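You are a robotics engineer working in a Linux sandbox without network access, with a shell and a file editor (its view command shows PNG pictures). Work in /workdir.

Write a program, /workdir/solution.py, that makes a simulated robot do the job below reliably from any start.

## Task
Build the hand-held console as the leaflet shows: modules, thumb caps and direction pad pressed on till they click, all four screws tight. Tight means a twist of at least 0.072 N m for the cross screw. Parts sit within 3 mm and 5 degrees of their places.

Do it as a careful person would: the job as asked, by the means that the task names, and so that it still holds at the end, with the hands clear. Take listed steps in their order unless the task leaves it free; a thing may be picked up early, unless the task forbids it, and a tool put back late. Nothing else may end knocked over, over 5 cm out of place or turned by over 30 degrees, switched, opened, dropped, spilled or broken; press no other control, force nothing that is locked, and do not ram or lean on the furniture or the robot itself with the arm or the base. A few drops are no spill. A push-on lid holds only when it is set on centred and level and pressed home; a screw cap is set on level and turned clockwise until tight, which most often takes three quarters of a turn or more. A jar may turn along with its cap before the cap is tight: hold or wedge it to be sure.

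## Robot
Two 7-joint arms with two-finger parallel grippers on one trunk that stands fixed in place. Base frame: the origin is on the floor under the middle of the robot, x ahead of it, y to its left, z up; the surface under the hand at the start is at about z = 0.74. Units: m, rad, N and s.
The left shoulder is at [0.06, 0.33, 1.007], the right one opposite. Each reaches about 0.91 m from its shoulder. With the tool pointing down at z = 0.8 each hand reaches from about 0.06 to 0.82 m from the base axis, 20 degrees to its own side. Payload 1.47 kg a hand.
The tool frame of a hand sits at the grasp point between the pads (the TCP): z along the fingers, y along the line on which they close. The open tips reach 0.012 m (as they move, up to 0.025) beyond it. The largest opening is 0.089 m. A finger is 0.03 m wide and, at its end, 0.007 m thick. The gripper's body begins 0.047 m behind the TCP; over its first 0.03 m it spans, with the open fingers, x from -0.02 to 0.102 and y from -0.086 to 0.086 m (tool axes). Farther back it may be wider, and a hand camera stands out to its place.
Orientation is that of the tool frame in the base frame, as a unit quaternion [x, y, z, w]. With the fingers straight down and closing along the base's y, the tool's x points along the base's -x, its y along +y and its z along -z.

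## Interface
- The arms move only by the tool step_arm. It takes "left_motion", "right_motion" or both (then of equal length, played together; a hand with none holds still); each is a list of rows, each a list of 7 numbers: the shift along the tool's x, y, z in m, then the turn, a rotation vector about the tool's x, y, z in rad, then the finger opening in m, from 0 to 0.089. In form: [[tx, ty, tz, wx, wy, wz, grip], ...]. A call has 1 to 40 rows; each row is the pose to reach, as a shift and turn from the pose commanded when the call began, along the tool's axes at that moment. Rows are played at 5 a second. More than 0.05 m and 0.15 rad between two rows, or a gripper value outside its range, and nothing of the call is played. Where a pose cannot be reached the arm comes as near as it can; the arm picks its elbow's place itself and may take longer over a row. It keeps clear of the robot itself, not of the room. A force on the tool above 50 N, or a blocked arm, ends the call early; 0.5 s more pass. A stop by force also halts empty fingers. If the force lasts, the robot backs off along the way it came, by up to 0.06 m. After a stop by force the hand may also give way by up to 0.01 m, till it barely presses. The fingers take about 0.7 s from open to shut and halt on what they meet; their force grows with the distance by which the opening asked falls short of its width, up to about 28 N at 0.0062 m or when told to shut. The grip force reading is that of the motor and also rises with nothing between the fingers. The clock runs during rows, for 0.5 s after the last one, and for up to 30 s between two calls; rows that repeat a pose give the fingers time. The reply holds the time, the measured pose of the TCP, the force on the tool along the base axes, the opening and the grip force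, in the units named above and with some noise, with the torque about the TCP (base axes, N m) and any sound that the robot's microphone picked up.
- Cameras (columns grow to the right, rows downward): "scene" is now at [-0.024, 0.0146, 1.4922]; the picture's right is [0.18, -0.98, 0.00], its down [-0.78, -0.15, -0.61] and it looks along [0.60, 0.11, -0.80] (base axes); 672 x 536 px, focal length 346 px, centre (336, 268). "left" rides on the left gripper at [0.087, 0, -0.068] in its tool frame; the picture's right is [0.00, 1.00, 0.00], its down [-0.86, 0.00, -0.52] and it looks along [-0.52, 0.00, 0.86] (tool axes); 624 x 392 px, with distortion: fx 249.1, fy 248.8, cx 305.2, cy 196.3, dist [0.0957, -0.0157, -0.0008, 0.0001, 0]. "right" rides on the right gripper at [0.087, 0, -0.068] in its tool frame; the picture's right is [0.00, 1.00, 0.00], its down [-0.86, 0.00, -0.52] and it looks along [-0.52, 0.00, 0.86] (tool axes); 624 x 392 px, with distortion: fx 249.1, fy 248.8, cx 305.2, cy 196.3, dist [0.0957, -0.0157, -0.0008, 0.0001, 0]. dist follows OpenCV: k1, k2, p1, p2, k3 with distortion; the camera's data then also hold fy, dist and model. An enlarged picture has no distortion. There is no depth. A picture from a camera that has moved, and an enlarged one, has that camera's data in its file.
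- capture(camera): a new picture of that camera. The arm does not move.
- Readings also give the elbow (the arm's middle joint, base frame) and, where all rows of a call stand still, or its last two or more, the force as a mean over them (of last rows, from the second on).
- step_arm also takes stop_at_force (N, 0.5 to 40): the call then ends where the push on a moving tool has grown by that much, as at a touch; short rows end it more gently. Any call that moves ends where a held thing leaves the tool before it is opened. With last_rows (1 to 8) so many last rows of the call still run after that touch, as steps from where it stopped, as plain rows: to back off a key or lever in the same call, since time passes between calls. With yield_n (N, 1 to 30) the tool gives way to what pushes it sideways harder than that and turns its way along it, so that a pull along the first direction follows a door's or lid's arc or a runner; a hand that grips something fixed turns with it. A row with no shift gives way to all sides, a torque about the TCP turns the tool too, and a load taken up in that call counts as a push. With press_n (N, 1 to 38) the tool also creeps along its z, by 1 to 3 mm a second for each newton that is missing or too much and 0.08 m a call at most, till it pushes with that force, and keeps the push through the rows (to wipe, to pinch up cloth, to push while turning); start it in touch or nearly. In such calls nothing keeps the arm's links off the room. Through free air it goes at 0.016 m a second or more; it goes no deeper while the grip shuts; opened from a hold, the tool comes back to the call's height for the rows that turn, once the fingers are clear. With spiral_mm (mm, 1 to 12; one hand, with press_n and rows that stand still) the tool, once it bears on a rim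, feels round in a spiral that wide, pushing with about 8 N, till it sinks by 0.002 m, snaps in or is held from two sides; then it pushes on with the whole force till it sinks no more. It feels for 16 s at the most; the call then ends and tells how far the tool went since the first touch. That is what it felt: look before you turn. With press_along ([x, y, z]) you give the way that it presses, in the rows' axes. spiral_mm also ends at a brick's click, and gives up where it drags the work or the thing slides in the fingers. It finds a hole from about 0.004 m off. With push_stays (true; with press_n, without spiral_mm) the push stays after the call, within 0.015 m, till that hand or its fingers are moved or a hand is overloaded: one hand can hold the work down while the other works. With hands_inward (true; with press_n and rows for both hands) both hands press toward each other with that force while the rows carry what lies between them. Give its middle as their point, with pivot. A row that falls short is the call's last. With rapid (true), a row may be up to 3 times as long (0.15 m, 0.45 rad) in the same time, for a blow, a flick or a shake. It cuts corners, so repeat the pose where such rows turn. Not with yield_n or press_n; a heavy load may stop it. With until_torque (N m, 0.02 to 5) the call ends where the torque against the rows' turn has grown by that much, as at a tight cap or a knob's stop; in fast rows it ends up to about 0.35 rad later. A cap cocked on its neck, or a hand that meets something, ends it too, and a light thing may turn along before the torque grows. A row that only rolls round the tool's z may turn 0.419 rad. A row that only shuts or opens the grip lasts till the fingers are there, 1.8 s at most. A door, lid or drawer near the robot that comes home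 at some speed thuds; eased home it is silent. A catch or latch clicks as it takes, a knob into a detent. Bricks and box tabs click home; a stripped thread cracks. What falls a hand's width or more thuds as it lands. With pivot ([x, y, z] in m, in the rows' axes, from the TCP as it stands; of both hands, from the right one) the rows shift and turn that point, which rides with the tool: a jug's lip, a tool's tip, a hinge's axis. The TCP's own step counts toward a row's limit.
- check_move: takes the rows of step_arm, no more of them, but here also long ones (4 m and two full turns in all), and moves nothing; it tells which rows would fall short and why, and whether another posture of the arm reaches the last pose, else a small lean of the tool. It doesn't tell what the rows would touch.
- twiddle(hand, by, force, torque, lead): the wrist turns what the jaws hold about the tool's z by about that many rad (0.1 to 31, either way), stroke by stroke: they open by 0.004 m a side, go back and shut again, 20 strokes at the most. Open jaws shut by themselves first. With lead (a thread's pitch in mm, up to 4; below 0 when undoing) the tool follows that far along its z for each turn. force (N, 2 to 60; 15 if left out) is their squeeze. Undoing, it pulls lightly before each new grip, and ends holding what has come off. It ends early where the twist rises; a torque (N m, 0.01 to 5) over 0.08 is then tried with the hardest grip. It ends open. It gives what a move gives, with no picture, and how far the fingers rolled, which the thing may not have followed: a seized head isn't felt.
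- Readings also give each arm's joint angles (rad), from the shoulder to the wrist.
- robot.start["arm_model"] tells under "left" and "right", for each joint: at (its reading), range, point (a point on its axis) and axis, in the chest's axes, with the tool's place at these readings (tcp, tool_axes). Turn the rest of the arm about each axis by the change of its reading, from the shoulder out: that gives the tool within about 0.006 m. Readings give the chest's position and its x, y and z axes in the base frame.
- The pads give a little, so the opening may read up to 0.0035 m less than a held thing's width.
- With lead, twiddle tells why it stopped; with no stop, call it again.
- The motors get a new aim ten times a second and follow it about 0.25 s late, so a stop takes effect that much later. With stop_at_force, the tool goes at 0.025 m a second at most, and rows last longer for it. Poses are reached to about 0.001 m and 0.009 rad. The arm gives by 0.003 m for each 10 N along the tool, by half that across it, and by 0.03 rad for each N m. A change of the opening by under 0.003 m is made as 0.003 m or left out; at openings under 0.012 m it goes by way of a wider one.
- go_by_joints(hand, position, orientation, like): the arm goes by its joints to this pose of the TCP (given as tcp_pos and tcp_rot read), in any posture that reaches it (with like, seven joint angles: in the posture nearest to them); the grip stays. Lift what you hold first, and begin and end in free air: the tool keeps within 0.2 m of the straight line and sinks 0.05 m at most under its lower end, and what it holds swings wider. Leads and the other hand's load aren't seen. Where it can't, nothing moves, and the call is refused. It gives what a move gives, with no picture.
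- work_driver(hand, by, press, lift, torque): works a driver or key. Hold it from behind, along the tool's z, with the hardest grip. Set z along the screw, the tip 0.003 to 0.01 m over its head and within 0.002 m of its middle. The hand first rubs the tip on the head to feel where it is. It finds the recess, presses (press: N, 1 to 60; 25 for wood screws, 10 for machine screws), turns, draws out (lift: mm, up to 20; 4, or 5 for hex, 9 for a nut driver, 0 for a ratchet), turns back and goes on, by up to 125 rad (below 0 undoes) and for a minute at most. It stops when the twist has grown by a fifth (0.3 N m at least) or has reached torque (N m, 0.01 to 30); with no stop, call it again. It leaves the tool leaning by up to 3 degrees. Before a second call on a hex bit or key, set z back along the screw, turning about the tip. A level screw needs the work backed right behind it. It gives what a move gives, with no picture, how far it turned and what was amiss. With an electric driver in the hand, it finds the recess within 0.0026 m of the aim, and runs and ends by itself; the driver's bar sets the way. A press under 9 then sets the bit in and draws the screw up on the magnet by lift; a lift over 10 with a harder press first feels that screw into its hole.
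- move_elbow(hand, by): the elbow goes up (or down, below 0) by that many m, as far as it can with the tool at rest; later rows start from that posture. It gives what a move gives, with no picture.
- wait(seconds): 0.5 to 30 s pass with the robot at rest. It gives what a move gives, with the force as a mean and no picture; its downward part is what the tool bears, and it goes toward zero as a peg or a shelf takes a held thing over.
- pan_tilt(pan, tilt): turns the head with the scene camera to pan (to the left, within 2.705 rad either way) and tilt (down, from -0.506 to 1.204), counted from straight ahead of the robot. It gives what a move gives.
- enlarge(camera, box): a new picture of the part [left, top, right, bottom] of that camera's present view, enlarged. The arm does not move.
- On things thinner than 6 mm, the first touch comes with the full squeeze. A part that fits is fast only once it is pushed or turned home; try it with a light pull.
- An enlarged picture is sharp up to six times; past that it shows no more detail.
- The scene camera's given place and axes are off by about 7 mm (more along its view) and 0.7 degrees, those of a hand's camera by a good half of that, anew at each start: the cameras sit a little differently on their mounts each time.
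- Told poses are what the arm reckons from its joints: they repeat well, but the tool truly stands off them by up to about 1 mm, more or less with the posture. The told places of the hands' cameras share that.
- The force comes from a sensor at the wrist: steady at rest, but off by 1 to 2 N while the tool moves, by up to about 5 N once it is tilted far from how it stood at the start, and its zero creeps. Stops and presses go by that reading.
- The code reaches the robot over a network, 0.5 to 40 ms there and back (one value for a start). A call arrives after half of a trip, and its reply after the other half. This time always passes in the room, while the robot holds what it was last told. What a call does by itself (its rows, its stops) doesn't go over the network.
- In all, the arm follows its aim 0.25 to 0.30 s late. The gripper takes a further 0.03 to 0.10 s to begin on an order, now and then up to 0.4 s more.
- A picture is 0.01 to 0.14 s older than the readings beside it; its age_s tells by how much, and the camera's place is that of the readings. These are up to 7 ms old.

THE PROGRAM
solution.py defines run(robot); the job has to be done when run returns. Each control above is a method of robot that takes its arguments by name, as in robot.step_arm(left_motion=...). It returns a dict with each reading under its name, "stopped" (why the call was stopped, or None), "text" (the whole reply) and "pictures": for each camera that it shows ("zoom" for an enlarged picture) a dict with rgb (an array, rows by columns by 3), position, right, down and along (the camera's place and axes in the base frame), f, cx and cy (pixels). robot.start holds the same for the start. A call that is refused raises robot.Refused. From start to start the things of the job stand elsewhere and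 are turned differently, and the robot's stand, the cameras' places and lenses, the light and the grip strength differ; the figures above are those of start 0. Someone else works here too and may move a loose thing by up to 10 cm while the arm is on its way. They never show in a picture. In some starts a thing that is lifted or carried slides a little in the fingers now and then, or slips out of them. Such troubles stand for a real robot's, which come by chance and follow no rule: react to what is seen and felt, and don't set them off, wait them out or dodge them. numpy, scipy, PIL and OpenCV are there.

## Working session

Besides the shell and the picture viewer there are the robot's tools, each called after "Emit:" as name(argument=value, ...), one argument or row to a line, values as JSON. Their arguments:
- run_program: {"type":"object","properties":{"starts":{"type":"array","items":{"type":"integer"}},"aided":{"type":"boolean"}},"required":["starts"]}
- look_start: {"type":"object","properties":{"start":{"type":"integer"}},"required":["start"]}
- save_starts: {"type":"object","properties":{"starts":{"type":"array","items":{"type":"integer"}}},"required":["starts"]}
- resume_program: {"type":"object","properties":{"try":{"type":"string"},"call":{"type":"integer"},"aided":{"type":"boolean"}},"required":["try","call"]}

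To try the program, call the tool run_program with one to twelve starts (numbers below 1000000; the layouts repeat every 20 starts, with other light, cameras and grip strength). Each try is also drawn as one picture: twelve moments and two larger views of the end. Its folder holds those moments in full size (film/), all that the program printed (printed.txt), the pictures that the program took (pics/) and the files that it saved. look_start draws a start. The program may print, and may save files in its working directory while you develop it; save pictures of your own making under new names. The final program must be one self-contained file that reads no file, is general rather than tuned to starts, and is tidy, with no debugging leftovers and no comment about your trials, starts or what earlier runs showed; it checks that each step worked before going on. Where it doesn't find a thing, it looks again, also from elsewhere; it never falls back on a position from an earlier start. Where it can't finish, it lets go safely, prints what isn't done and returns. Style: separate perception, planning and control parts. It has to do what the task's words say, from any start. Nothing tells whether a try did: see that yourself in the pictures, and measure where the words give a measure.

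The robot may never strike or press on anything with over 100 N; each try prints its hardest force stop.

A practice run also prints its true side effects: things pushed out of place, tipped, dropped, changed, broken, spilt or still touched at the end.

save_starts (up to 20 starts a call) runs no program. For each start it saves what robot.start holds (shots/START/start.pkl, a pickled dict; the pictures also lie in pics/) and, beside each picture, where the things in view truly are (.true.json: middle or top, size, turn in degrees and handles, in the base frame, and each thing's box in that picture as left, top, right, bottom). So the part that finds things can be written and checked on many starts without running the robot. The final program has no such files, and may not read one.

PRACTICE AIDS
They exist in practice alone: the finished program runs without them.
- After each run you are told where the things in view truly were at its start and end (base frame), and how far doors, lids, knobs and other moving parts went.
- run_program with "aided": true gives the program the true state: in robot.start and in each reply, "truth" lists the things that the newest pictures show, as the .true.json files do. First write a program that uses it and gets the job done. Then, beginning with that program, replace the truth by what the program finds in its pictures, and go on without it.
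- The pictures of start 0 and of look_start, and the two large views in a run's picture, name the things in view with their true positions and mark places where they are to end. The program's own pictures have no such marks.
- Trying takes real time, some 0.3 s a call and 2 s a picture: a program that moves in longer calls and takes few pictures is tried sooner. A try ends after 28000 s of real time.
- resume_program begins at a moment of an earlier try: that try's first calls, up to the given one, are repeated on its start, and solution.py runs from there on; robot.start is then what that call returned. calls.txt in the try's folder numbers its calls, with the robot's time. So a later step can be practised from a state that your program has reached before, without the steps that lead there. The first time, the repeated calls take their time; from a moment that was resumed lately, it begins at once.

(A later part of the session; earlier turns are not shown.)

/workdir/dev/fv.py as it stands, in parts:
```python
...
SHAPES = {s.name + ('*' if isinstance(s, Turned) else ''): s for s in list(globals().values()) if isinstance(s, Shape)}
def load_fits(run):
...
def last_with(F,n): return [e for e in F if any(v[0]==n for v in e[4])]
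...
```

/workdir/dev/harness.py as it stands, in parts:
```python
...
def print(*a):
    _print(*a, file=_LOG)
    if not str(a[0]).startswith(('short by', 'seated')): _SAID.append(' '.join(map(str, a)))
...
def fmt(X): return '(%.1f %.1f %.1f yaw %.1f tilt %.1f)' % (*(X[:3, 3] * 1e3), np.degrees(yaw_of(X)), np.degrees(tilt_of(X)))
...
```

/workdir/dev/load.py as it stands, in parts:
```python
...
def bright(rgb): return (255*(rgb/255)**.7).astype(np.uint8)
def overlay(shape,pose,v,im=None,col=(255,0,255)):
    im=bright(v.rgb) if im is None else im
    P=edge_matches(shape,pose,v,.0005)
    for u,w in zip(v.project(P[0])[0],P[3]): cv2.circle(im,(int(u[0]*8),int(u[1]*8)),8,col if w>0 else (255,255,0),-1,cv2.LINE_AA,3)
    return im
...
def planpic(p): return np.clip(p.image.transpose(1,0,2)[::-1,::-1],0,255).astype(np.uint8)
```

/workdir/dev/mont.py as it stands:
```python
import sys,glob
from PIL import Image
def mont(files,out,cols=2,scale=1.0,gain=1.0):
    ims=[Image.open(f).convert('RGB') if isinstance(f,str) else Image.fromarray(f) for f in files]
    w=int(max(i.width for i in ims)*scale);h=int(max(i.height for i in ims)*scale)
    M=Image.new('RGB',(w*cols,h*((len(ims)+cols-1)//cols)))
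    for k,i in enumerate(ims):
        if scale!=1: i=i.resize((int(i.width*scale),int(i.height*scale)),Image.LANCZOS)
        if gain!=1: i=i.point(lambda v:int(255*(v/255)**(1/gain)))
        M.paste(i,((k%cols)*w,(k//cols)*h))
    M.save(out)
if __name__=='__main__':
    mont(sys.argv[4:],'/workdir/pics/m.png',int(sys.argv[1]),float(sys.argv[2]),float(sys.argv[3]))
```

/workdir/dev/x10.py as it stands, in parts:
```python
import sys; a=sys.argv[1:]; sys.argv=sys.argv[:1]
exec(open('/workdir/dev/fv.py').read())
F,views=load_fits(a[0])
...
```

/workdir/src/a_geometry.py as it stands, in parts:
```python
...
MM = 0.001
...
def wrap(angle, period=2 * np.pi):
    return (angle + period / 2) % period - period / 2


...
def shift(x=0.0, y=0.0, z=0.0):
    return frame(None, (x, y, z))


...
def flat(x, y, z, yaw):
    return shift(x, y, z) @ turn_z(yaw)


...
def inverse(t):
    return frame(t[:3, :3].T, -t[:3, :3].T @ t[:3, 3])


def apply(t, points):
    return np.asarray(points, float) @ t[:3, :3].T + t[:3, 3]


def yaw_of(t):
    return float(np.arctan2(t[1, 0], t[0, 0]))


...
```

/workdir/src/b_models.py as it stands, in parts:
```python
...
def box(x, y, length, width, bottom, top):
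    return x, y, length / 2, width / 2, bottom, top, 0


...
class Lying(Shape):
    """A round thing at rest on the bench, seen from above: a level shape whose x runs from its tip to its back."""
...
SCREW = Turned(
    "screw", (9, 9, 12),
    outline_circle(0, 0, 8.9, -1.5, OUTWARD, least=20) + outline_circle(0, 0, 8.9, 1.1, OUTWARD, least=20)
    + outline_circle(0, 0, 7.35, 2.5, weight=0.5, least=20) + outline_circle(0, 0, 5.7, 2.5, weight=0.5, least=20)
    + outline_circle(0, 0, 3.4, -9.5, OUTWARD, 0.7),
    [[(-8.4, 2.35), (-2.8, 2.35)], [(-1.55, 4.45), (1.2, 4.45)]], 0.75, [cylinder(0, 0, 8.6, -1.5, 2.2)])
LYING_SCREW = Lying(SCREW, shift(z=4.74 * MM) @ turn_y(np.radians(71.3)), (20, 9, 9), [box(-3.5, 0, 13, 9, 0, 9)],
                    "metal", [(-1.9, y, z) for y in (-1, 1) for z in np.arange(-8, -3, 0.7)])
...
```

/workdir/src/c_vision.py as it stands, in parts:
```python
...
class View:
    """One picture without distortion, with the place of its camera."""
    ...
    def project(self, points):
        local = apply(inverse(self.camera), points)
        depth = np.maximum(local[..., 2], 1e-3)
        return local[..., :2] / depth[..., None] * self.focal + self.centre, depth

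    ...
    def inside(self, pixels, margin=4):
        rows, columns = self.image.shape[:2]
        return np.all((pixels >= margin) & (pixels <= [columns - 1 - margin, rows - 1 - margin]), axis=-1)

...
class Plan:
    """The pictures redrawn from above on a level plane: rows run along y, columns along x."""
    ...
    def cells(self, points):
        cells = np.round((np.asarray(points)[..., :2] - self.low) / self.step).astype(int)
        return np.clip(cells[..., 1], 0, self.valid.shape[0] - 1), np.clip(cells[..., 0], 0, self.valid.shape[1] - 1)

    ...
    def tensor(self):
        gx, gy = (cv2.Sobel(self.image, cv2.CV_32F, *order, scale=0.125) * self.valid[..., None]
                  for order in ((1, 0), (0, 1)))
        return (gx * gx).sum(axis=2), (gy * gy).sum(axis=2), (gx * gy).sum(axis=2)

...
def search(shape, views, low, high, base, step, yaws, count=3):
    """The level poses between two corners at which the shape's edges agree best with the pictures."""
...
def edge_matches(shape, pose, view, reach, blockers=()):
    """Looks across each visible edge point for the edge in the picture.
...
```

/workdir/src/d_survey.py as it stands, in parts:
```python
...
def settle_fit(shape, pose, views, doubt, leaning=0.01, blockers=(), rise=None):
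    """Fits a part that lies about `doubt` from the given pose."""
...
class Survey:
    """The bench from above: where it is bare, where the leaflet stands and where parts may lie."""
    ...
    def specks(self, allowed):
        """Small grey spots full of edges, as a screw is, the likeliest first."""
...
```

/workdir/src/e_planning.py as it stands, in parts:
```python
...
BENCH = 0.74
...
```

```bash
cd /workdir; ./lg 033 . 150 190; cat dev/fv.py dev/load.py
```

```text
> look_over_bench [229s]
TASK 9 fit the screw
> install screw [237s]
> find screw [237s]
> inspect screw (279.6 490.0 740.0 yaw 0.0) [237s]
 recognise screw [482, 483] (257.9 511.7 739.9 yaw -19.0) q0.01 s0 rating 0.01 moved 
> inspect screw (358.8 599.2 740.0 yaw 0.0) [241s]
 recognise screw [485, 486] (382.6 580.0 739.9 yaw -141.8) q0.00 s0 rating 0.00 moved 
> inspect screw (654.0 -183.2 740.0 yaw 0.0) [245s]
 recognise screw [490, 491] (655.3 -177.4 739.7 yaw -7.1) q0.33 s42 rating 0.33 moved 
 best_turn screw [492] (655.3 -177.3 739.9 yaw -8.3) q0.31 s20 rating 0.31 moved [ 0.01 0.06 0.16 0. 0. -22.02]
> look_over_bench [250s]
> inspect screw (363.6 582.4 740.0 yaw 0.0) [258s]
 recognise screw [506, 507] (375.1 566.4 739.9 yaw -60.0) q0.00 s0 rating 0.00 moved 
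> inspect screw (604.8 -68.0 740.0 yaw 0.0) [261s]
 recognise screw [510, 511] (610.2 -68.3 739.8 yaw -8.4) q0.35 s44 rating 0.35 moved 
 best_turn screw [512] (610.1 -68.1 739.7 yaw -6.4) q0.34 s21 rating 0.34 moved [-0.13 0.22 -0.05 0. 0. 34.88]
> inspect screw (225.6 377.2 740.0 yaw 0.0) [265s]
 recognise screw [516, 517] (204.2 391.5 739.9 yaw -179.2) q0.23 s14 rating 0.23 moved 
> look_over_bench [269s]
> inspect screw (741.6 196.0 740.0 yaw 0.0) [275s]
 recognise screw [529, 530] (746.8 197.7 740.5 yaw -50.2) q0.72 s92 rating 0.72 moved 
 best_turn screw [531] (746.7 197.8 740.6 yaw -50.3) q0.74 s47 rating 0.74 moved [-0.02 -0.01 0.13 0. 0. -2.99]
> to_seat way inf 
> look_over_bench [280s]
> to_relay way 2.60 left w9 slant 0.61 to (440.0 108.0 740.0 yaw 60.0)
> pick screw way 2.60 left w9 slant 0.61 to (440.0 108.0 740.0 yaw 60.0) [295s]
 track screw [547] (746.9 197.7 740.7 yaw -50.6) q0.65 s41 moved [ 0.17 0.11 0.11 0. 0. -4.66]
 settle_fit screw [547, 551] (747.1 197.7 740.1 yaw -50.6) q0.58 s72 moved [ 0.08 0.09 -0.66 0. 0. 0.34]
 settle_fit screw [551] (747.2 197.7 740.1 yaw -50.1) q0.55 s34 moved [0.12 0.14 0.01 0. 0. 8.8 ]
> put_down left (440.0 108.0 740.0 yaw 60.0) [307s]
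 held_fit screw [561] (439.0 106.3 801.7 yaw 61.1 tilt 0.6) q0.63 s36 moved [ -3.55 -0.35 2.76 6.5 -2.87 -23.11]
> find screw [320s]
> inspect screw (440.1 107.7 735.1 yaw 59.5 tilt 0.4) [320s]
 recognise screw [571, 572] (441.4 108.5 740.4 yaw 59.4) q0.64 s81 rating 0.64 moved 
 best_turn screw [573] (441.4 108.5 740.6 yaw 59.3) q0.64 s40 rating 0.64 moved [-0.01 0.01 0.16 0. 0. -1.92]
> to_seat way 0.47 right w9 slant 0.00 to (527.3 223.9 786.3 yaw 118.5 tilt 71.5)
> pick screw way 0.47 right w9 slant 0.00 to (527.3 223.9 786.3 yaw 118.5 tilt 71.5) [324s]
 track screw [582] (438.6 110.3 741.0 yaw 60.3) q0.71 s42 moved [ 0.19 3.3 0.4 0. 0. 18.38]
 settle_fit screw [582, 586] (438.4 109.9 739.2 yaw 60.2) q0.64 s68 moved [-0.5 -0.01 -1.76 0. 0. -3.16]
 settle_fit screw [586] (438.5 109.7 739.1 yaw 62.3) q0.70 s34 moved [-0.06 -0.12 -0.12 0. 0. 36.65]
 held_fit screw [595] (540.6 199.7 830.1 yaw 118.2 tilt 70.4) q0.86 s31 moved [ 0.47 0.1 0.22 0.3 -24.67 0.73]
 track front shell [596, 597] (566.4 109.1 754.1 yaw -92.6 tilt 0.2) q0.83 s38 moved [ -1.09 -4.89 0.21 2.23 2.77 -10.51]
 held_fit screw [600] (523.7 225.9 795.8 yaw 118.2 tilt 71.0) q0.81 s29 moved [ 0.16 0.04 0.08 0.45 -8.24 1.37]
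 settle_fit front shell [596, 597, 601, 602] (566.4 109.1 754.1 yaw -92.6 tilt 0.2) q0.88 s59 moved [ 0. -0. -0. 0.54 0.3 0.06]
short by 1.02
 track front shell [613, 614, 616, 617] (568.7 110.1 753.1 yaw -91.1 tilt 0.7) q0.79 s120 moved [-1.05 2.25 -1.04 7.55 -8.52 26.59]
 seated_fit screw [613, 614, 616, 617] (525.8 221.5 787.4 yaw 118.9 tilt 2.1) q0.89 s156 moved [-0.77 -0.62 2.11 -4.01 24.96 0.04]
seated screw [-0.77 -0.62 2.11 -4.01 24.96 0.04] 0.89
CHECKPOINT 9 call 617
TASK 10 fit the screw
> install screw [354s]
> find screw [354s]
> inspect screw (354.0 529.6 740.0 yaw 0.0) [354s]
 recognise screw [623, 624] (379.0 502.8 739.9 yaw -114.3) q0.00 s0 rating 0.00 moved 
> inspect screw (360.0 552.4 740.0 yaw 0.0) [359s]
 recognise screw [626, 627] (383.5 525.8 739.9 yaw -158.2) q0.00 s0 rating 0.00 moved 
> inspect screw (753.6 -39.2 740.0 yaw 0.0) [361s]
 recognise screw [630, 631] (764.7 -34.0 739.8 yaw 101.1) q0.52 s67 rating 0.52 moved 
 best_turn screw [632] (764.7 -34.0 739.7 yaw 100.7) q0.50 s32 rating 0.50 moved [-0.03 -0.01 -0.06 0. 0. -5.99]
> look_over_bench [365s]
> inspect screw (344.4 502.0 740.0 yaw 0.0) [373s]
 recognise screw [648, 649] (352.0 475.5 739.9 yaw -46.6) q0.00 s0 rating 0.00 moved 
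> inspect screw (608.4 -222.8 740.0 yaw 0.0) [376s]
 recognise screw [653, 654] (596.1 -226.1 739.4 yaw 125.3) q0.30 s35 rating 0.30 moved 
 best_turn screw [655] (596.1 -226.2 739.4 yaw 125.3) q0.25 s16 rating 0.25 moved [-0.04 -0.01 -0.01 0. 0. 1.23]
> inspect screw (700.8 54.4 740.0 yaw 0.0) [380s]
 recognise screw [657, 658] (703.9 58.9 739.4 yaw -88.5) q0.34 s44 rating 0.34 moved 
 best_turn screw [659] (704.0 59.0 739.5 yaw -87.6) q0.39 s25 rating 0.39 moved [-0.07 0.06 0.04 0. 0. 14.87]
> look_over_bench [383s]
> inspect screw (300.0 -428.0 740.0 yaw 0.0) [390s]
 recognise screw [673, 674] (276.0 -444.2 739.4 yaw 97.1) q0.14 s8 rating 0.14 moved 
> inspect screw (656.4 311.2 740.0 yaw 0.0) [393s]
 recognise screw [678, 679] (663.5 318.2 740.0 yaw 122.5) q0.19 s25 rating 0.19 moved 
> inspect screw (314.4 -447.2 740.0 yaw 0.0) [397s]
 recognise screw [683, 684] (287.3 -471.5 739.4 yaw -67.1) q0.19 s11 rating 0.19 moved 
> look_over_bench [401s]
> inspect screw (346.8 594.4 740.0 yaw 0.0) [407s]
 recognise screw [695, 696] (373.8 580.1 739.9 yaw -111.8) q0.00 s0 rating 0.00 moved 
> inspect screw (357.6 511.6 740.0 yaw 0.0) [410s]
 recognise screw [698, 699] (369.0 484.9 740.0 yaw -59.7) q0.01 s0 rating 0.01 moved 
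> inspect screw (280.8 469.6 740.0 yaw 0.0) [412s]
 recognise screw [701, 702] (258.7 490.2 739.9 yaw -45.9) q0.00 s0 rating 0.00 moved 
> look_over_bench [416s]
setback: no screw is to be seen
> take_stock [423s]
> clear_hands [423s]
> look_over_bench [423s]
> find_console [428s]
 track front shell [726, 727] (571.1 107.8 754.1 yaw -91.8 tilt 0.1) q0.96 s776 moved [ -0.32 2.35 0.99 1.23 -0.6 -12.89]
> install screw [432s]
> find screw [432s]
> inspect screw (283.2 494.8 740.0 yaw 0.0) [432s]
 recognise screw [730, 731] (261.8 520.7 739.9 yaw 131.3) q0.02 s1 rating 0.02 moved 
> inspect screw (366.0 598.0 740.0 yaw 0.0) [435s]
 recognise screw [733, 734] (383.9 571.4 739.9 yaw 38.2) q0.00 s0 rating 0.00 moved 
> inspect screw (603.6 -63.2 740.0 yaw 0.0) [438s]
 recognise screw [737, 738] (606.8 -68.5 740.1 yaw -109.5) q0.49 s63 rating 0.49 moved 
 best_turn screw [739] (606.7 -68.4 740.4 yaw -108.8) q0.56 s36 rating 0.56 moved [-0.04 -0.2 0.25 0. 0. 12.06]
> to_seat way 0.48 left w9 slant 0.00 to (611.9 -8.5 786.2 yaw -107.0 tilt 71.3)
> pick screw way 0.48 left w9 slant 0.00 to (611.9 -8.5 786.2 yaw -107.0 tilt 71.3) [443s]
 track screw [742] (606.2 -68.6 740.9 yaw -108.7) q0.64 s39 moved [ 0.27 -0.36 0.5 0. 0. 1.47]
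 settle_fit screw [742, 746] (606.4 -68.4 740.4 yaw -108.0) q0.64 s70 moved [-0.17 0.08 -0.53 0. 0. 13.23]
 settle_fit screw [746] (606.5 -68.7 740.6 yaw -110.6) q0.69 s33 moved [ 0.2 0.25 0.22 0. 0. -45.59]
 held_fit screw [755] (619.2 17.7 828.3 yaw -107.2 tilt 70.2) q0.86 s33 moved [ -0.54 -0.12 0.91 1.05 -15.2 2.99]
 track front shell [756, 757] (571.1 107.4 754.0 yaw -92.0 tilt 0.1) q0.98 s83 moved [ 0.45 0.07 -0.11 -0.37 -2.58 -3.05]
 held_fit screw [760] (611.9 -9.8 794.1 yaw -108.4 tilt 71.3) q0.83 s32 moved [-0.83 0.11 0.77 2.49 -1.66 7.66]
 settle_fit front shell [756, 757, 761, 762] (571.1 107.3 753.8 yaw -91.9) q0.98 s128 moved [ 0.06 -0.03 -0.14 0.52 -0.61 0.84]
short by -0.91
 track front shell [773, 774, 776, 777] (571.3 108.9 755.0 yaw -91.8 tilt 0.2) q0.84 s204 moved [-1.54 0.12 1.14 -2.89 0.79 1.63]
 seated_fit screw [773, 774, 776, 777] (613.1 -2.7 789.8 yaw -106.8 tilt 1.8) q0.92 s162 moved [-0.41 -0.43 1.59 6.42 31.69 0.14]
seated screw [-0.41 -0.43 1.59 6.42 31.69 0.14] 0.92
CHECKPOINT 10 call 777
TASK 11 fit the screw
> install screw [468s]
> find screw [468s]
> inspect screw (649.2 -176.0 740.0 yaw 0.0) [468s]
 recognise screw [784, 785] (655.6 -178.2 739.3 yaw -12.5) q0.29 s37 rating 0.29 moved 
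> inspect screw (367.2 571.6 740.0 yaw 0.0) [474s]
 recognise screw [789, 790] (390.3 555.1 739.9 yaw -120.0) q0.00 s0 rating 0.00 moved 
> inspect screw (230.4 382.0 740.0 yaw 0.0) [478s]
 recognise screw [792, 793] (204.4 408.9 739.9 yaw -178.9) q0.27 s16 rating 0.27 moved 
> look_over_bench [481s]
> inspect screw (357.6 532.0 740.0 yaw 0.0) [489s]
 recognise screw [806, 807] (377.9 514.2 739.9 yaw -98.2) q0.00 s0 rating 0.00 moved 
> inspect screw (362.4 550.0 740.0 yaw 0.0) [492s]
 recognise screw [809, 810] (380.3 530.0 739.9 yaw 111.9) q0.00 s0 rating 0.00 moved 
> inspect screw (754.8 -40.4 740.0 yaw 0.0) [493s]
 recognise screw [813, 814] (764.9 -34.2 739.9 yaw 106.5) q0.58 s73 rating 0.58 moved 
 best_turn screw [815] (765.0 -33.9 739.8 yaw 106.6) q0.65 s41 rating 0.65 moved [ 0.29 -0.23 -0.11 0. 0. 0.41]
> to_seat way inf 
> look_over_bench [497s]
> to_relay way inf 
setback: no hand can bring the screw to its place
> take_stock [518s]
> clear_hands [518s]
> look_over_bench [518s]
> find_console [526s]
 track front shell [842, 843] (570.6 108.6 754.1 yaw -91.7 tilt 0.1) q0.95 s757 moved [ 0.17 1.84 -0.82 -0. -0.95 2.83]
> install screw [530s]
> find screw [530s]
> inspect screw (362.4 583.6 740.0 yaw 0.0) [530s]
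 recognise screw [846, 847] (373.2 562.6 739.9 yaw -21.8) q0.00 s0 rating 0.00 moved 
> inspect screw (342.0 498.4 740.0 yaw 0.0) [532s]
 recognise screw [849, 850] (353.9 472.1 739.9 yaw -84.4) q0.00 s0 rating 0.00 moved 
> inspect screw (608.4 -222.8 740.0 yaw 0.0) [534s]
 recognise screw [854, 855] (595.8 -207.9 739.4 yaw -125.4) q0.34 s21 rating 0.34 moved 
 best_turn screw [856] (595.9 -208.1 739.4 yaw -124.6) q0.26 s16 rating 0.26 moved [ 0.09 0.2 -0. 0. 0. 14.93]
> look_over_bench [539s]
> inspect screw (709.2 -260.0 740.0 yaw 0.0) [546s]
exec(open('/workdir/dev/load.py').read())
from PIL import Image
import os
SHAPES = {s.name + ('*' if isinstance(s, Turned) else ''): s for s in list(globals().values()) if isinstance(s, Shape)}
def load_fits(run):
    run=glob.glob(f'/workdir/runs/{run}*')[0]
    F=pickle.load(open(run+'/fits.pkl','rb'));files=sorted(glob.glob(run+'/pics/*.png'))
    index={}
    for f in files:
        j=json.load(open(f[:-4]+'.json'))
        j=j.get('camera',j) if isinstance(j.get('camera'),dict) else j
        index.setdefault((tuple(np.round(j['position'],4)),round(j['cx'],1),round(j['cy'],1)),[]).append(f)
    def views(entry):
        out=[]
        for n,p,m,c in entry[4]:
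            fs=index[(tuple(np.round(p['position'],4)),round(p['cx'],1),round(p['cy'],1))]
            v=View(dict(p,rgb=np.array(Image.open(fs[-1]).convert('RGB'))),m,c);v.n=n;out.append(v)
        return out
    return F,views
def last_with(F,n): return [e for e in F if any(v[0]==n for v in e[4])]
if __name__=='__main__' and len(sys.argv)>2:
    F,views=load_fits(sys.argv[1]);ims=[]
    for n in map(int,sys.argv[2:]):
        E=last_with(F,n);v=[v for v in views(E[-1]) if v.n==n][0];im=None
        for k,(name,e) in enumerate({e[1]:e for e in E}.items()):
            sh,X=SHAPES[name],e[2]
            if isinstance(sh,Lying): sh,X=sh.body,X@sh.own
            im=overlay(sh,X,v,im,[(255,0,255),(0,255,0),(0,128,255)][k%3])
        cv2.putText(im,str(n),(5,20),0,.6,(255,255,0),2);ims.append(im)
    mont(ims,'/workdir/pics/m.png',2 if len(ims)<5 else 3,1 if len(ims)<5 else .8)
import sys,pickle,glob,time,json;sys.path.insert(0,'/workdir/dev')
for _f in sorted(glob.glob('/workdir/src/*.py')): exec(compile(open(_f).read(),_f,'exec'))
from mont import mont
np.set_printoptions(precision=2,suppress=True,linewidth=200)
def truth(s):
    T={}
    for c in ['scene','left','right']:
        for t in json.load(open(f'/workdir/shots/{s%20}/pics/000_{c}.true.json'))['things']: T[(t['name'],tuple(t['centre']))]=t
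    return list(T.values())
def bright(rgb): return (255*(rgb/255)**.7).astype(np.uint8)
def overlay(shape,pose,v,im=None,col=(255,0,255)):
    im=bright(v.rgb) if im is None else im
    P=edge_matches(shape,pose,v,.0005)
    for u,w in zip(v.project(P[0])[0],P[3]): cv2.circle(im,(int(u[0]*8),int(u[1]*8)),8,col if w>0 else (255,255,0),-1,cv2.LINE_AA,3)
    return im
def fmt(X): return '(%.1f %.1f %.1f yaw %.1f tilt %.1f)'%(*(X[:3,3]*1e3),np.degrees(yaw_of(X)),np.degrees(tilt_of(X)))
def planpic(p): return np.clip(p.image.transpose(1,0,2)[::-1,::-1],0,255).astype(np.uint8)
```

```bash
cd /workdir; cat > dev/t4.py <<'EOF'
import sys; sys.argv=sys.argv[:1]
exec(open('/workdir/dev/fv.py').read())
F,views=load_fits('033');ims=[]
for n in (490,510,529,571,630,737,784,813,653,657,678,854):
    e=last_with(F,n)[0]; vs=views(e); c=e[2][:2,3]
    p=Plan(vs,c-.025,c+.025,.744,.15*MM)
    im=planpic(p).copy(); cv2.putText(im,str(n),(5,20),0,.6,(255,255,0),2); ims.append(im)
mont(ims,'/workdir/pics/m.png',4,1)
EOF
python3 dev/t4.py
```

```text
(no output)
```

View /workdir/pics/m.png

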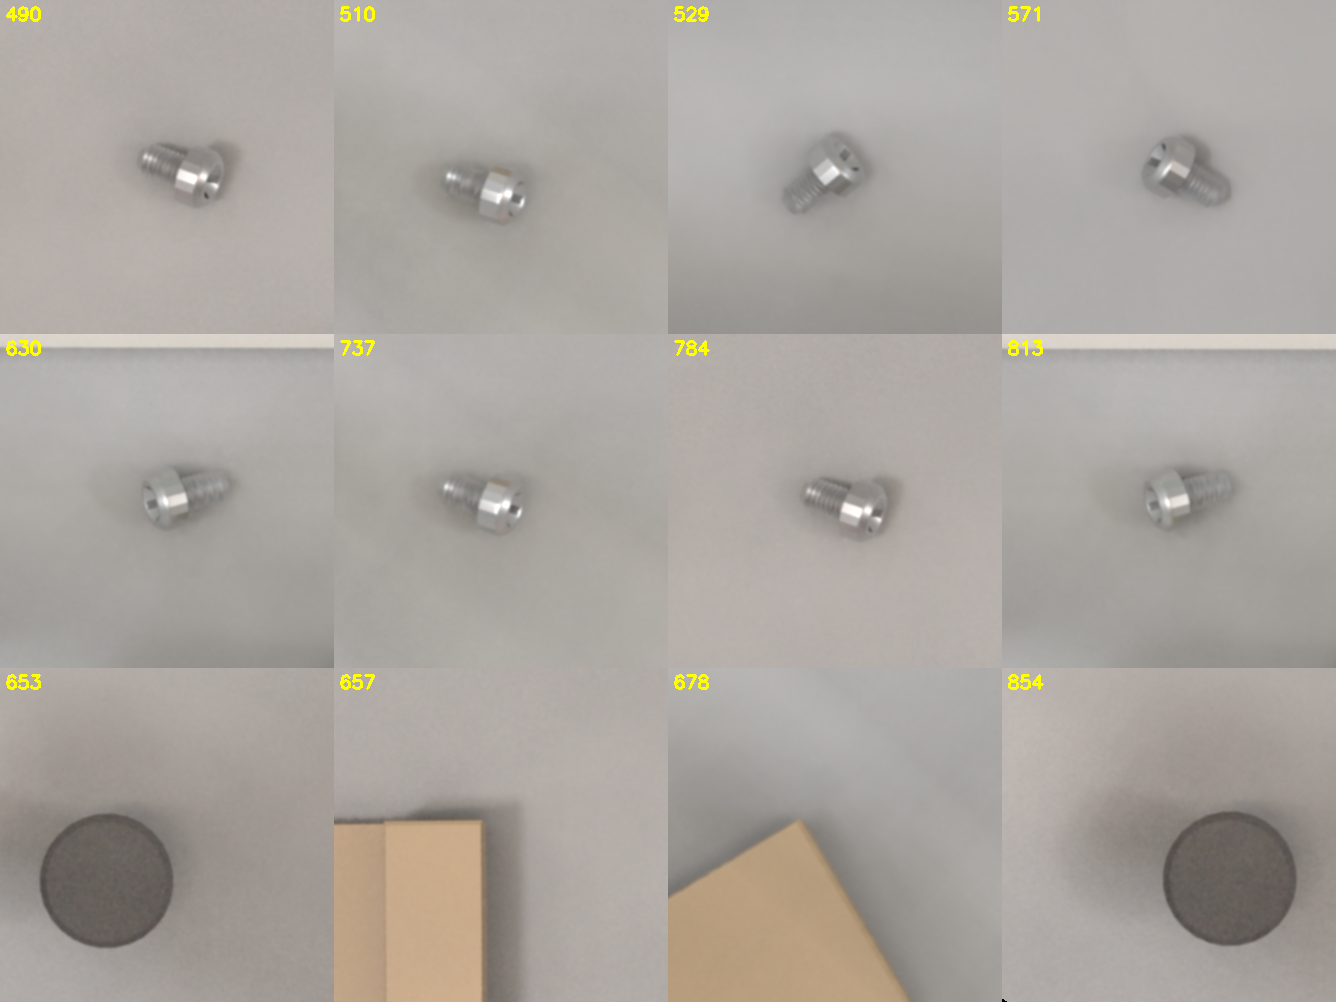

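```bash
cd /workdir; cat > dev/t4.py <<'EOF'
import sys; sys.argv=sys.argv[:1]
exec(open('/workdir/dev/fv.py').read())
F,views=load_fits('033');ims=[]
for n in (490,510,529,571,630,737,784,813,653,657,678,854,516,792):
    e=last_with(F,n)[0]; vs=views(e); c=e[2][:2,3]
    t=time.time()
    step=.3*MM
    p=Plan(vs,c-.035,c+.035,.744,step)
    xx,yy,_=p.tensor(); edge=np.sqrt(xx+yy)
    floor=np.median(edge[p.valid])
    busy=np.clip(edge/ (3*floor)-1,0,1)
    inner=cv2.GaussianBlur(busy,(0,0),3*MM/step); 
    outer=cv2.GaussianBlur(busy,(0,0),8*MM/step)
    mark=inner-outer
    j,i=np.unravel_index(np.argmax(mark),mark.shape); P=p.points[j,i]
    d=np.linalg.norm(p.points-P,axis=2)
    print(n,'floor %.2f inner %.2f ring %.3f'%(floor,busy[d<.005].mean(),busy[(d>.0095)&(d<.014)].mean()),P*1e3)
    R=[]
    for yaw in np.arange(16)*np.pi/8:
        r=settle_fit(LYING_SCREW,flat(P[0],P[1],.74,yaw)@shift(2.5*MM),vs,1.2*MM)
        R.append((round(r.quality,2),round(np.degrees(yaw_of(r.pose))),r))
    R.sort(key=lambda x:-x[0]); print('   ',[x[:2] for x in R[:8]],fmt(R[0][2].pose),(apply(inverse(R[0][2].pose),P)*1e3),'%.1fs'%(time.time()-t))
    ims.append((255*busy.T[::-1,::-1,None].repeat(3,2)).astype(np.uint8))
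mont(ims,'/workdir/pics/m.png',5,1)
EOF
python3 dev/t4.py
```

```text
490 floor 0.99 inner 0.82 ring 0.001 [ 653.88 -181.18  744.  ]
    [(0.4, -112), (0.3, 121), (0.3, 152), (0.28, 76), (0.28, -131), (0.28, -88), (0.27, -4), (0.26, -22)] (653.1 -183.6 740.0 yaw -112.0 tilt 0.0) [-2.54 -0.17  4.04] 0.2s
510 floor 0.86 inner 0.81 ring 0.008 [606.75 -66.69 744.  ]
    [(0.4, -113), (0.37, 109), (0.35, 89), (0.28, 1), (0.26, -26), (0.25, -140), (0.24, 71), (0.24, 158)] (606.2 -68.6 740.2 yaw -113.4 tilt 0.0) [-1.96 -0.22  3.83] 0.2s
529 floor 0.68 inner 0.80 ring 0.010 [745.96 197.54 744.  ]
    [(0.44, -53), (0.43, -44), (0.35, 58), (0.33, 113), (0.31, -155), (0.3, 49), (0.26, 29), (0.24, -136)] (747.8 196.3 739.8 yaw -53.2 tilt 0.0) [-2.1  -0.68  4.16] 0.2s
571 floor 0.40 inner 0.94 ring 0.009 [440.59 106.15 744.  ]
    [(0.69, 59), (0.64, 59), (0.32, 80), (0.32, -41), (0.31, -35), (0.28, 6), (0.27, 142), (0.25, 163)] (441.4 108.4 740.4 yaw 59.5 tilt 0.0) [-2.35 -0.48  3.6 ] 0.2s
630 floor 0.97 inner 0.80 ring 0.001 [765.1  -36.31 744.  ]
    [(0.58, 107), (0.54, 101), (0.34, 21), (0.33, 8), (0.33, -129), (0.27, -34), (0.26, -96), (0.26, -70)] (764.8 -34.0 740.3 yaw 106.6 tilt 0.0) [-2.28  0.4   3.75] 0.2s
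737 floor 0.83 inner 0.80 ring 0.006 [606.94 -66.32 744.  ]
    [(0.43, -113), (0.34, 111), (0.32, -19), (0.3, -87), (0.29, 97), (0.28, 6), (0.28, 51), (0.26, 69)] (606.3 -68.4 740.4 yaw -113.4 tilt 0.0) [-2.18 -0.28  3.6 ] 0.2s
784 floor 0.99 inner 0.83 ring 0.006 [ 654.19 -182.02  744.  ]
    [(0.36, -111), (0.28, 117), (0.28, -92), (0.27, -9), (0.26, 129), (0.25, 156), (0.22, 36), (0.22, -27)] (653.5 -183.8 739.9 yaw -111.3 tilt 0.0) [-1.89 -0.01  4.14] 0.2s
813 floor 0.96 inner 0.82 ring 0.010 [764.67 -35.6  744.  ]
    [(0.33, 2), (0.31, 87), (0.31, -21), (0.3, -147), (0.29, 21), (0.28, -50), (0.26, 74), (0.26, 118)] (766.7 -35.2 740.1 yaw 2.1 tilt 0.0) [-2.02 -0.28  3.92] 0.2s
653 floor 1.24 inner 0.26 ring 0.057 [ 598.91 -219.74  744.  ]
    [(0.26, 164), (0.23, 28), (0.23, 129), (0.21, 179), (0.2, 42), (0.2, 87), (0.2, -107), (0.2, -85)] (596.3 -219.2 740.0 yaw 164.4 tilt 0.0) [-2.67 -0.17  4.01] 0.1s
657 floor 1.07 inner 0.59 ring 0.121 [707.33  64.41 744.  ]
    [(0.23, -4), (0.23, -178), (0.21, -99), (0.2, 40), (0.19, 26), (0.18, 170), (0.17, -115), (0.15, 82)] (709.5 63.9 739.9 yaw -3.8 tilt 0.0) [-2.2   0.34  4.11] 0.1s
678 floor 0.78 inner 0.50 ring 0.076 [664.46 322.23 744.  ]
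    [(0.26, -62), (0.22, -56), (0.19, 43), (0.16, 130), (0.15, -86), (0.14, -156), (0.13, -143), (0.12, 116)] (665.1 319.7 740.0 yaw -61.5 tilt 0.0) [-2.58  0.64  4.04] 0.2s
854 floor 1.30 inner 0.26 ring 0.055 [ 598.88 -218.59  744.  ]
    [(0.24, 178), (0.21, 45), (0.21, 87), (0.21, -25), (0.2, 4), (0.2, 20), (0.2, 67), (0.2, 162)] (596.6 -218.6 740.0 yaw 177.7 tilt 0.0) [-2.28 -0.07  4.01] 0.1s
516 floor 0.75 inner 0.36 ring 0.042 [202.18 413.48 744.  ]
    [(0.12, 88), (0.1, -179), (0.08, -1), (0.07, 24), (0.07, 161), (0.07, -135), (0.07, -22), (0.05, 110)] (203.7 416.0 739.9 yaw 88.1 tilt 0.0) [-2.57  1.49  4.05] 0.1s
792 floor 0.76 inner 0.33 ring 0.070 [202.44 397.62 744.  ]
    [(0.12, 87), (0.12, -88), (0.09, -179), (0.07, 0), (0.06, -22), (0.05, 156), (0.05, -157), (0.03, 26)] (203.9 400.1 739.9 yaw 87.2 tilt 0.0) [-2.58  1.29  4.05] 0.1s
```

View /workdir/pics/m.png

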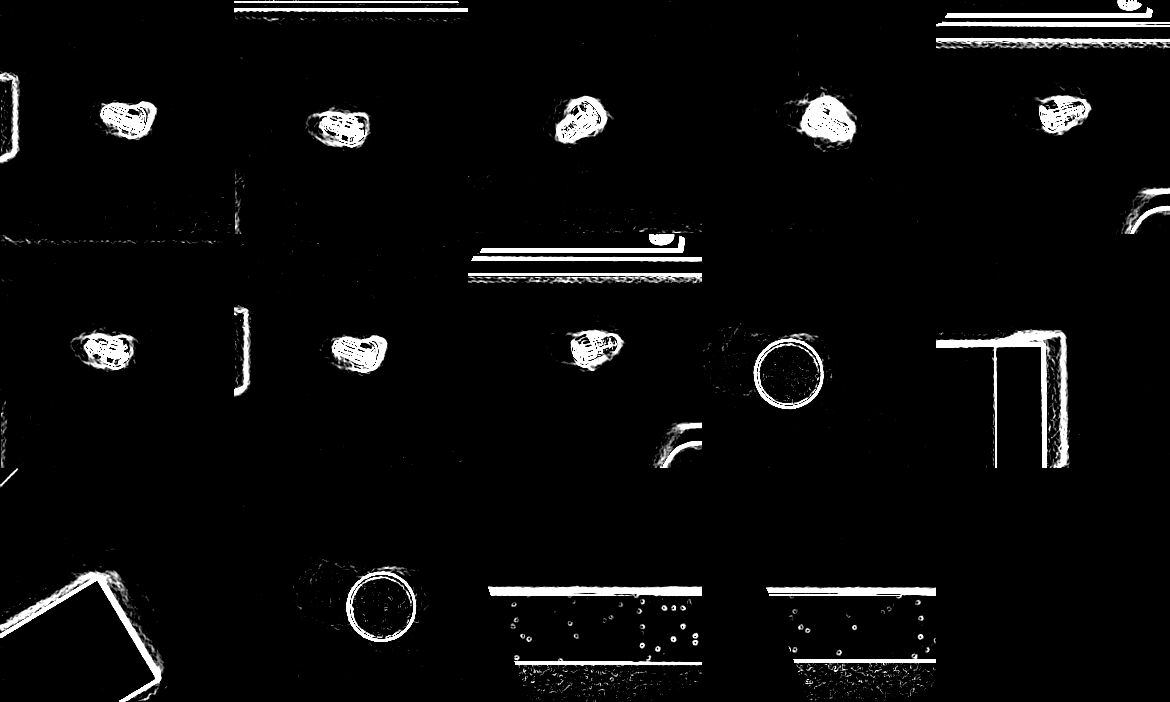

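```bash
cd /workdir; cat > dev/t4.py <<'EOF'
import sys; sys.argv=sys.argv[:1]
exec(open('/workdir/dev/fv.py').read())
F,views=load_fits('033');ims=[]
T={490:(653.2,-183.7,-111),510:(606.4,-68.5,-110),529:(746.8,197.7,-50),571:(441.4,108.5,59.4),630:(764.8,-34,106),737:(606.4,-68.5,-110),784:(653.4,-183.8,-111),813:(764.9,-34,106)}
def mk(threads,facets):
    S=Lying(SCREW, LYING_SCREW.own,(20,9,9),[box(-3.5,0,13,9,0,9)],"metal",[(-1.9,y,z) for y in (-1,1) for z in np.arange(-8,-3,0.7)] if threads else [])
    return S
for n,(x,y,a) in T.items():
    e=last_with(F,n)[0]; vs=views(e); X=flat(x*MM,y*MM,.74,np.radians(a)); c=apply(X,(-2.2*MM,0,0))[:2]
    for th in (0,1):
      for step in (.2*MM,.35*MM):
        f=search(mk(th,0),vs,c-.004,c+.004,.74,step,np.arange(48)*np.pi/24,4)
        print(n,th,step,[(round(s,2),round(np.degrees(wrap(yaw_of(p)-yaw_of(X))))) for s,p in f])
    v=vs[0] if vs[0].inside(vs[0].project(X[None,:3,3])[0],30).all() else vs[1]
    u=v.project(c.tolist()+[.744])[0].astype(int)
    im=overlay(SCREW,X@LYING_SCREW.own,v)
    im=cv2.resize(bright(v.rgb)[max(0,u[1]-50):u[1]+50,max(0,u[0]-50):u[0]+50],None,fx=3.3,fy=3.3,interpolation=cv2.INTER_CUBIC)
    P=edge_matches(SCREW,X@LYING_SCREW.own,v,.0005)
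    for q,w in zip(v.project(P[0])[0],P[3]):
        q=(q-np.maximum(0,u-50)+.5)*3.3-.5; cv2.circle(im,(int(q[0]),int(q[1])),2,(255,0,255) if w>0 else (255,255,0),-1)
    ims.append(cv2.resize(im,(330,330)))
mont(ims,'/workdir/pics/m.png',4,1)
EOF
python3 dev/t4.py
```

```text
490 0 0.0002 [(0.49, -2), (0.3, -2), (0.28, 88), (0.27, 96)]
490 0 0.00035 [(0.45, -2), (0.33, 111), (0.32, -106), (0.31, 88)]
490 1 0.0002 [(0.39, -2), (0.28, 96), (0.27, 88), (0.27, -106)]
490 1 0.00035 [(0.34, -2), (0.34, -106), (0.31, 88), (0.3, 96)]
510 0 0.0002 [(0.34, -2), (0.28, 5), (0.25, 110), (0.25, -145)]
510 0 0.00035 [(0.36, -2), (0.3, 5), (0.28, 110), (0.28, -130)]
510 1 0.0002 [(0.3, -2), (0.26, 95), (0.25, -108), (0.25, -92)]
510 1 0.00035 [(0.32, -2), (0.31, 95), (0.29, 80), (0.27, 12)]
529 0 0.0002 [(0.48, -3), (0.27, 5), (0.26, 178), (0.25, -100)]
529 0 0.00035 [(0.47, -3), (0.3, -108), (0.29, -108), (0.27, 103)]
529 1 0.0002 [(0.44, -3), (0.25, -100), (0.24, -138), (0.24, 103)]
529 1 0.00035 [(0.42, -3), (0.29, -108), (0.28, -108), (0.25, 125)]
571 0 0.0002 [(0.51, 1), (0.29, -119), (0.26, -7), (0.26, -142)]
571 0 0.00035 [(0.46, 1), (0.34, -119), (0.33, 121), (0.3, 121)]
571 1 0.0002 [(0.39, 1), (0.31, -119), (0.26, -7), (0.26, 106)]
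571 1 0.00035 [(0.35, 1), (0.34, -112), (0.33, 121), (0.32, 98)]
630 0 0.0002 [(0.49, -1), (0.29, 104), (0.27, -106), (0.27, -91)]
630 0 0.00035 [(0.37, 7), (0.29, 82), (0.29, 104), (0.29, -98)]
630 1 0.0002 [(0.41, -1), (0.31, 104), (0.28, -106), (0.27, 104)]
630 1 0.00035 [(0.3, 104), (0.29, 82), (0.29, -1), (0.29, 104)]
737 0 0.0002 [(0.34, -2), (0.25, -115), (0.25, 110), (0.25, -92)]
737 0 0.00035 [(0.39, -2), (0.28, -2), (0.27, -70), (0.27, 102)]
737 1 0.0002 [(0.27, 5), (0.26, 110), (0.23, -115), (0.23, 88)]
737 1 0.00035 [(0.31, -2), (0.29, 110), (0.27, 102), (0.26, -70)]
784 0 0.0002 [(0.43, -2), (0.3, 103), (0.29, -106), (0.28, 103)]
784 0 0.00035 [(0.4, -2), (0.33, 111), (0.32, -106), (0.3, 88)]
784 1 0.0002 [(0.33, -2), (0.29, 103), (0.28, -106), (0.27, 96)]
784 1 0.00035 [(0.33, -106), (0.32, 88), (0.29, 111), (0.29, 96)]
813 0 0.0002 [(0.48, -1), (0.27, 104), (0.27, -151), (0.26, 74)]
813 0 0.00035 [(0.44, -1), (0.31, 104), (0.28, -98), (0.26, 126)]
813 1 0.0002 [(0.42, -1), (0.28, -106), (0.27, 96), (0.25, 104)]
813 1 0.00035 [(0.34, -1), (0.33, 104), (0.29, -106), (0.27, 74)]
```

View /workdir/pics/m.png

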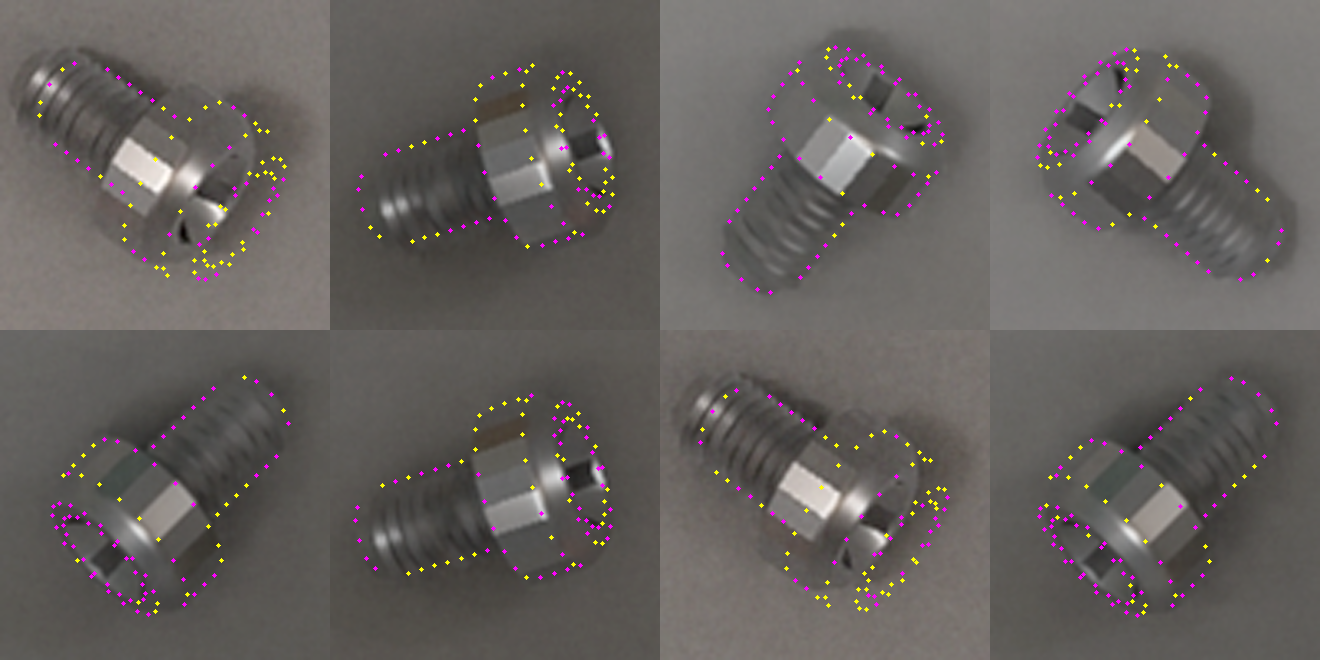

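```bash
cd /workdir; cat > dev/t5.py <<'EOF'
import sys; sys.argv=sys.argv[:1]
exec(open('/workdir/dev/fv.py').read())
import pickle
class Any:
    def __init__(s,*a): pass
def survey_of(path):
    out=[]
    class U(pickle.Unpickler):
        def persistent_load(s,p):
            if p[0]=='survey': out.append(p[1]); return None
            if p[0]=='shape': return SHAPES[p[1]]
            if p[0]=='class': return globals().get(p[1],Any)
            return None
    U(open(glob.glob(path)[0],'rb')).load()
    return Survey([View(x) for x in out[0]],BENCH)
if __name__=='__main__':
    S=survey_of('/workdir/runs/033*/ck_10.pkl')
    im=np.clip(S.plan.image,0,255).astype(np.uint8).copy()
    pts=S.plan.points
    allowed=(pts[...,0]<.78)&(pts[...,1]<.6)&(pts[...,1]>-.5)
    for k,(r,p) in enumerate(S.specks(allowed)):
        j,i=S.plan.cells(p[:3,3]); cv2.circle(im,(int(i),int(j)),12,(255,0,255),1); print(k,round(r,2),p[:2,3]*1e3)
    Image.fromarray(im.transpose(1,0,2)[::-1,::-1]).save('/workdir/pics/m.png')
EOF
python3 dev/t5.py; cat dev/t3.py | head -40
```

```text
0 0.55 [283.2 494.8]
1 0.51 [366. 598.]
2 0.48 [603.6 -63.2]
3 0.45 [ 649.2 -176. ]
4 0.43 [367.2 571.6]
5 0.4 [230.4 382. ]
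6 0.39 [362.4 541.6]
7 0.39 [364.8 552.4]
8 0.33 [351.6 511.6]
9 0.3 [753.6 -39.2]
10 0.29 [ 608.4 -222.8]
11 0.27 [657.6 312.4]
exec(open('/workdir/dev/load.py').read())
NAMES={'beige back shell':BACK,'green main board':BOARD,'teal front shell':FRONT,'black screen':SCREEN,'silver flat battery':BATTERY,'round speaker':SPEAKER,'blue processor module':PROCESSOR,'red amplifier module':AMPLIFIER,'black thumb cap':CAP,'orange direction pad':PAD,'cross screw':LYING_SCREW}
ims=[]
for s in map(int,sys.argv[1:]):
    D=pickle.load(open(f'dev/surveys/{s}.pkl','rb'));V=[View(d) for d in D[1:]];t=time.time()
    S=Survey(V,.74);L=S.leaflet();T=truth(s);out=[]
    allowed=S.plan.points[...,0]<L[0,3]
    for n,sh in NAMES.items():
        C=S.candidates(sh,allowed);tr=[x for x in T if x['name']==n];o=[]
        for r,X in C[:len(tr)+2]:
            k=min(tr,key=lambda x:np.hypot(*(X[:2,3]-x['centre'][:2])));d=np.hypot(*(X[:2,3]-k['centre'][:2]))
            dy=np.degrees(wrap(yaw_of(X)-np.radians(k['yaw']),sh.period)) if sh.period and sh is not LYING_SCREW else 0
            o.append(('%.2f'%r)+('' if d<.025 else 'X')+('' if abs(dy)<5 or d>.025 else '/y%d'%dy)+('/t%d'%np.degrees(tilt_of(X)) if sh is BOARD else ''))
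        out.append(n.split()[-2 if 'module' in n or 'shell' in n else -1][:5]+' '+','.join(o))
    print(s,'%.0fs'%(time.time()-t),'L%.3f,%.3f'%tuple(L[:2,3]),' | '.join(out))
    im=planpic(S.plan);m=S.bare.T[::-1,::-1];im[m]=im[m]*.5+[0,0,100];ims.append(im)
mont(ims[:2],'pics/m.png',2,.6)
```

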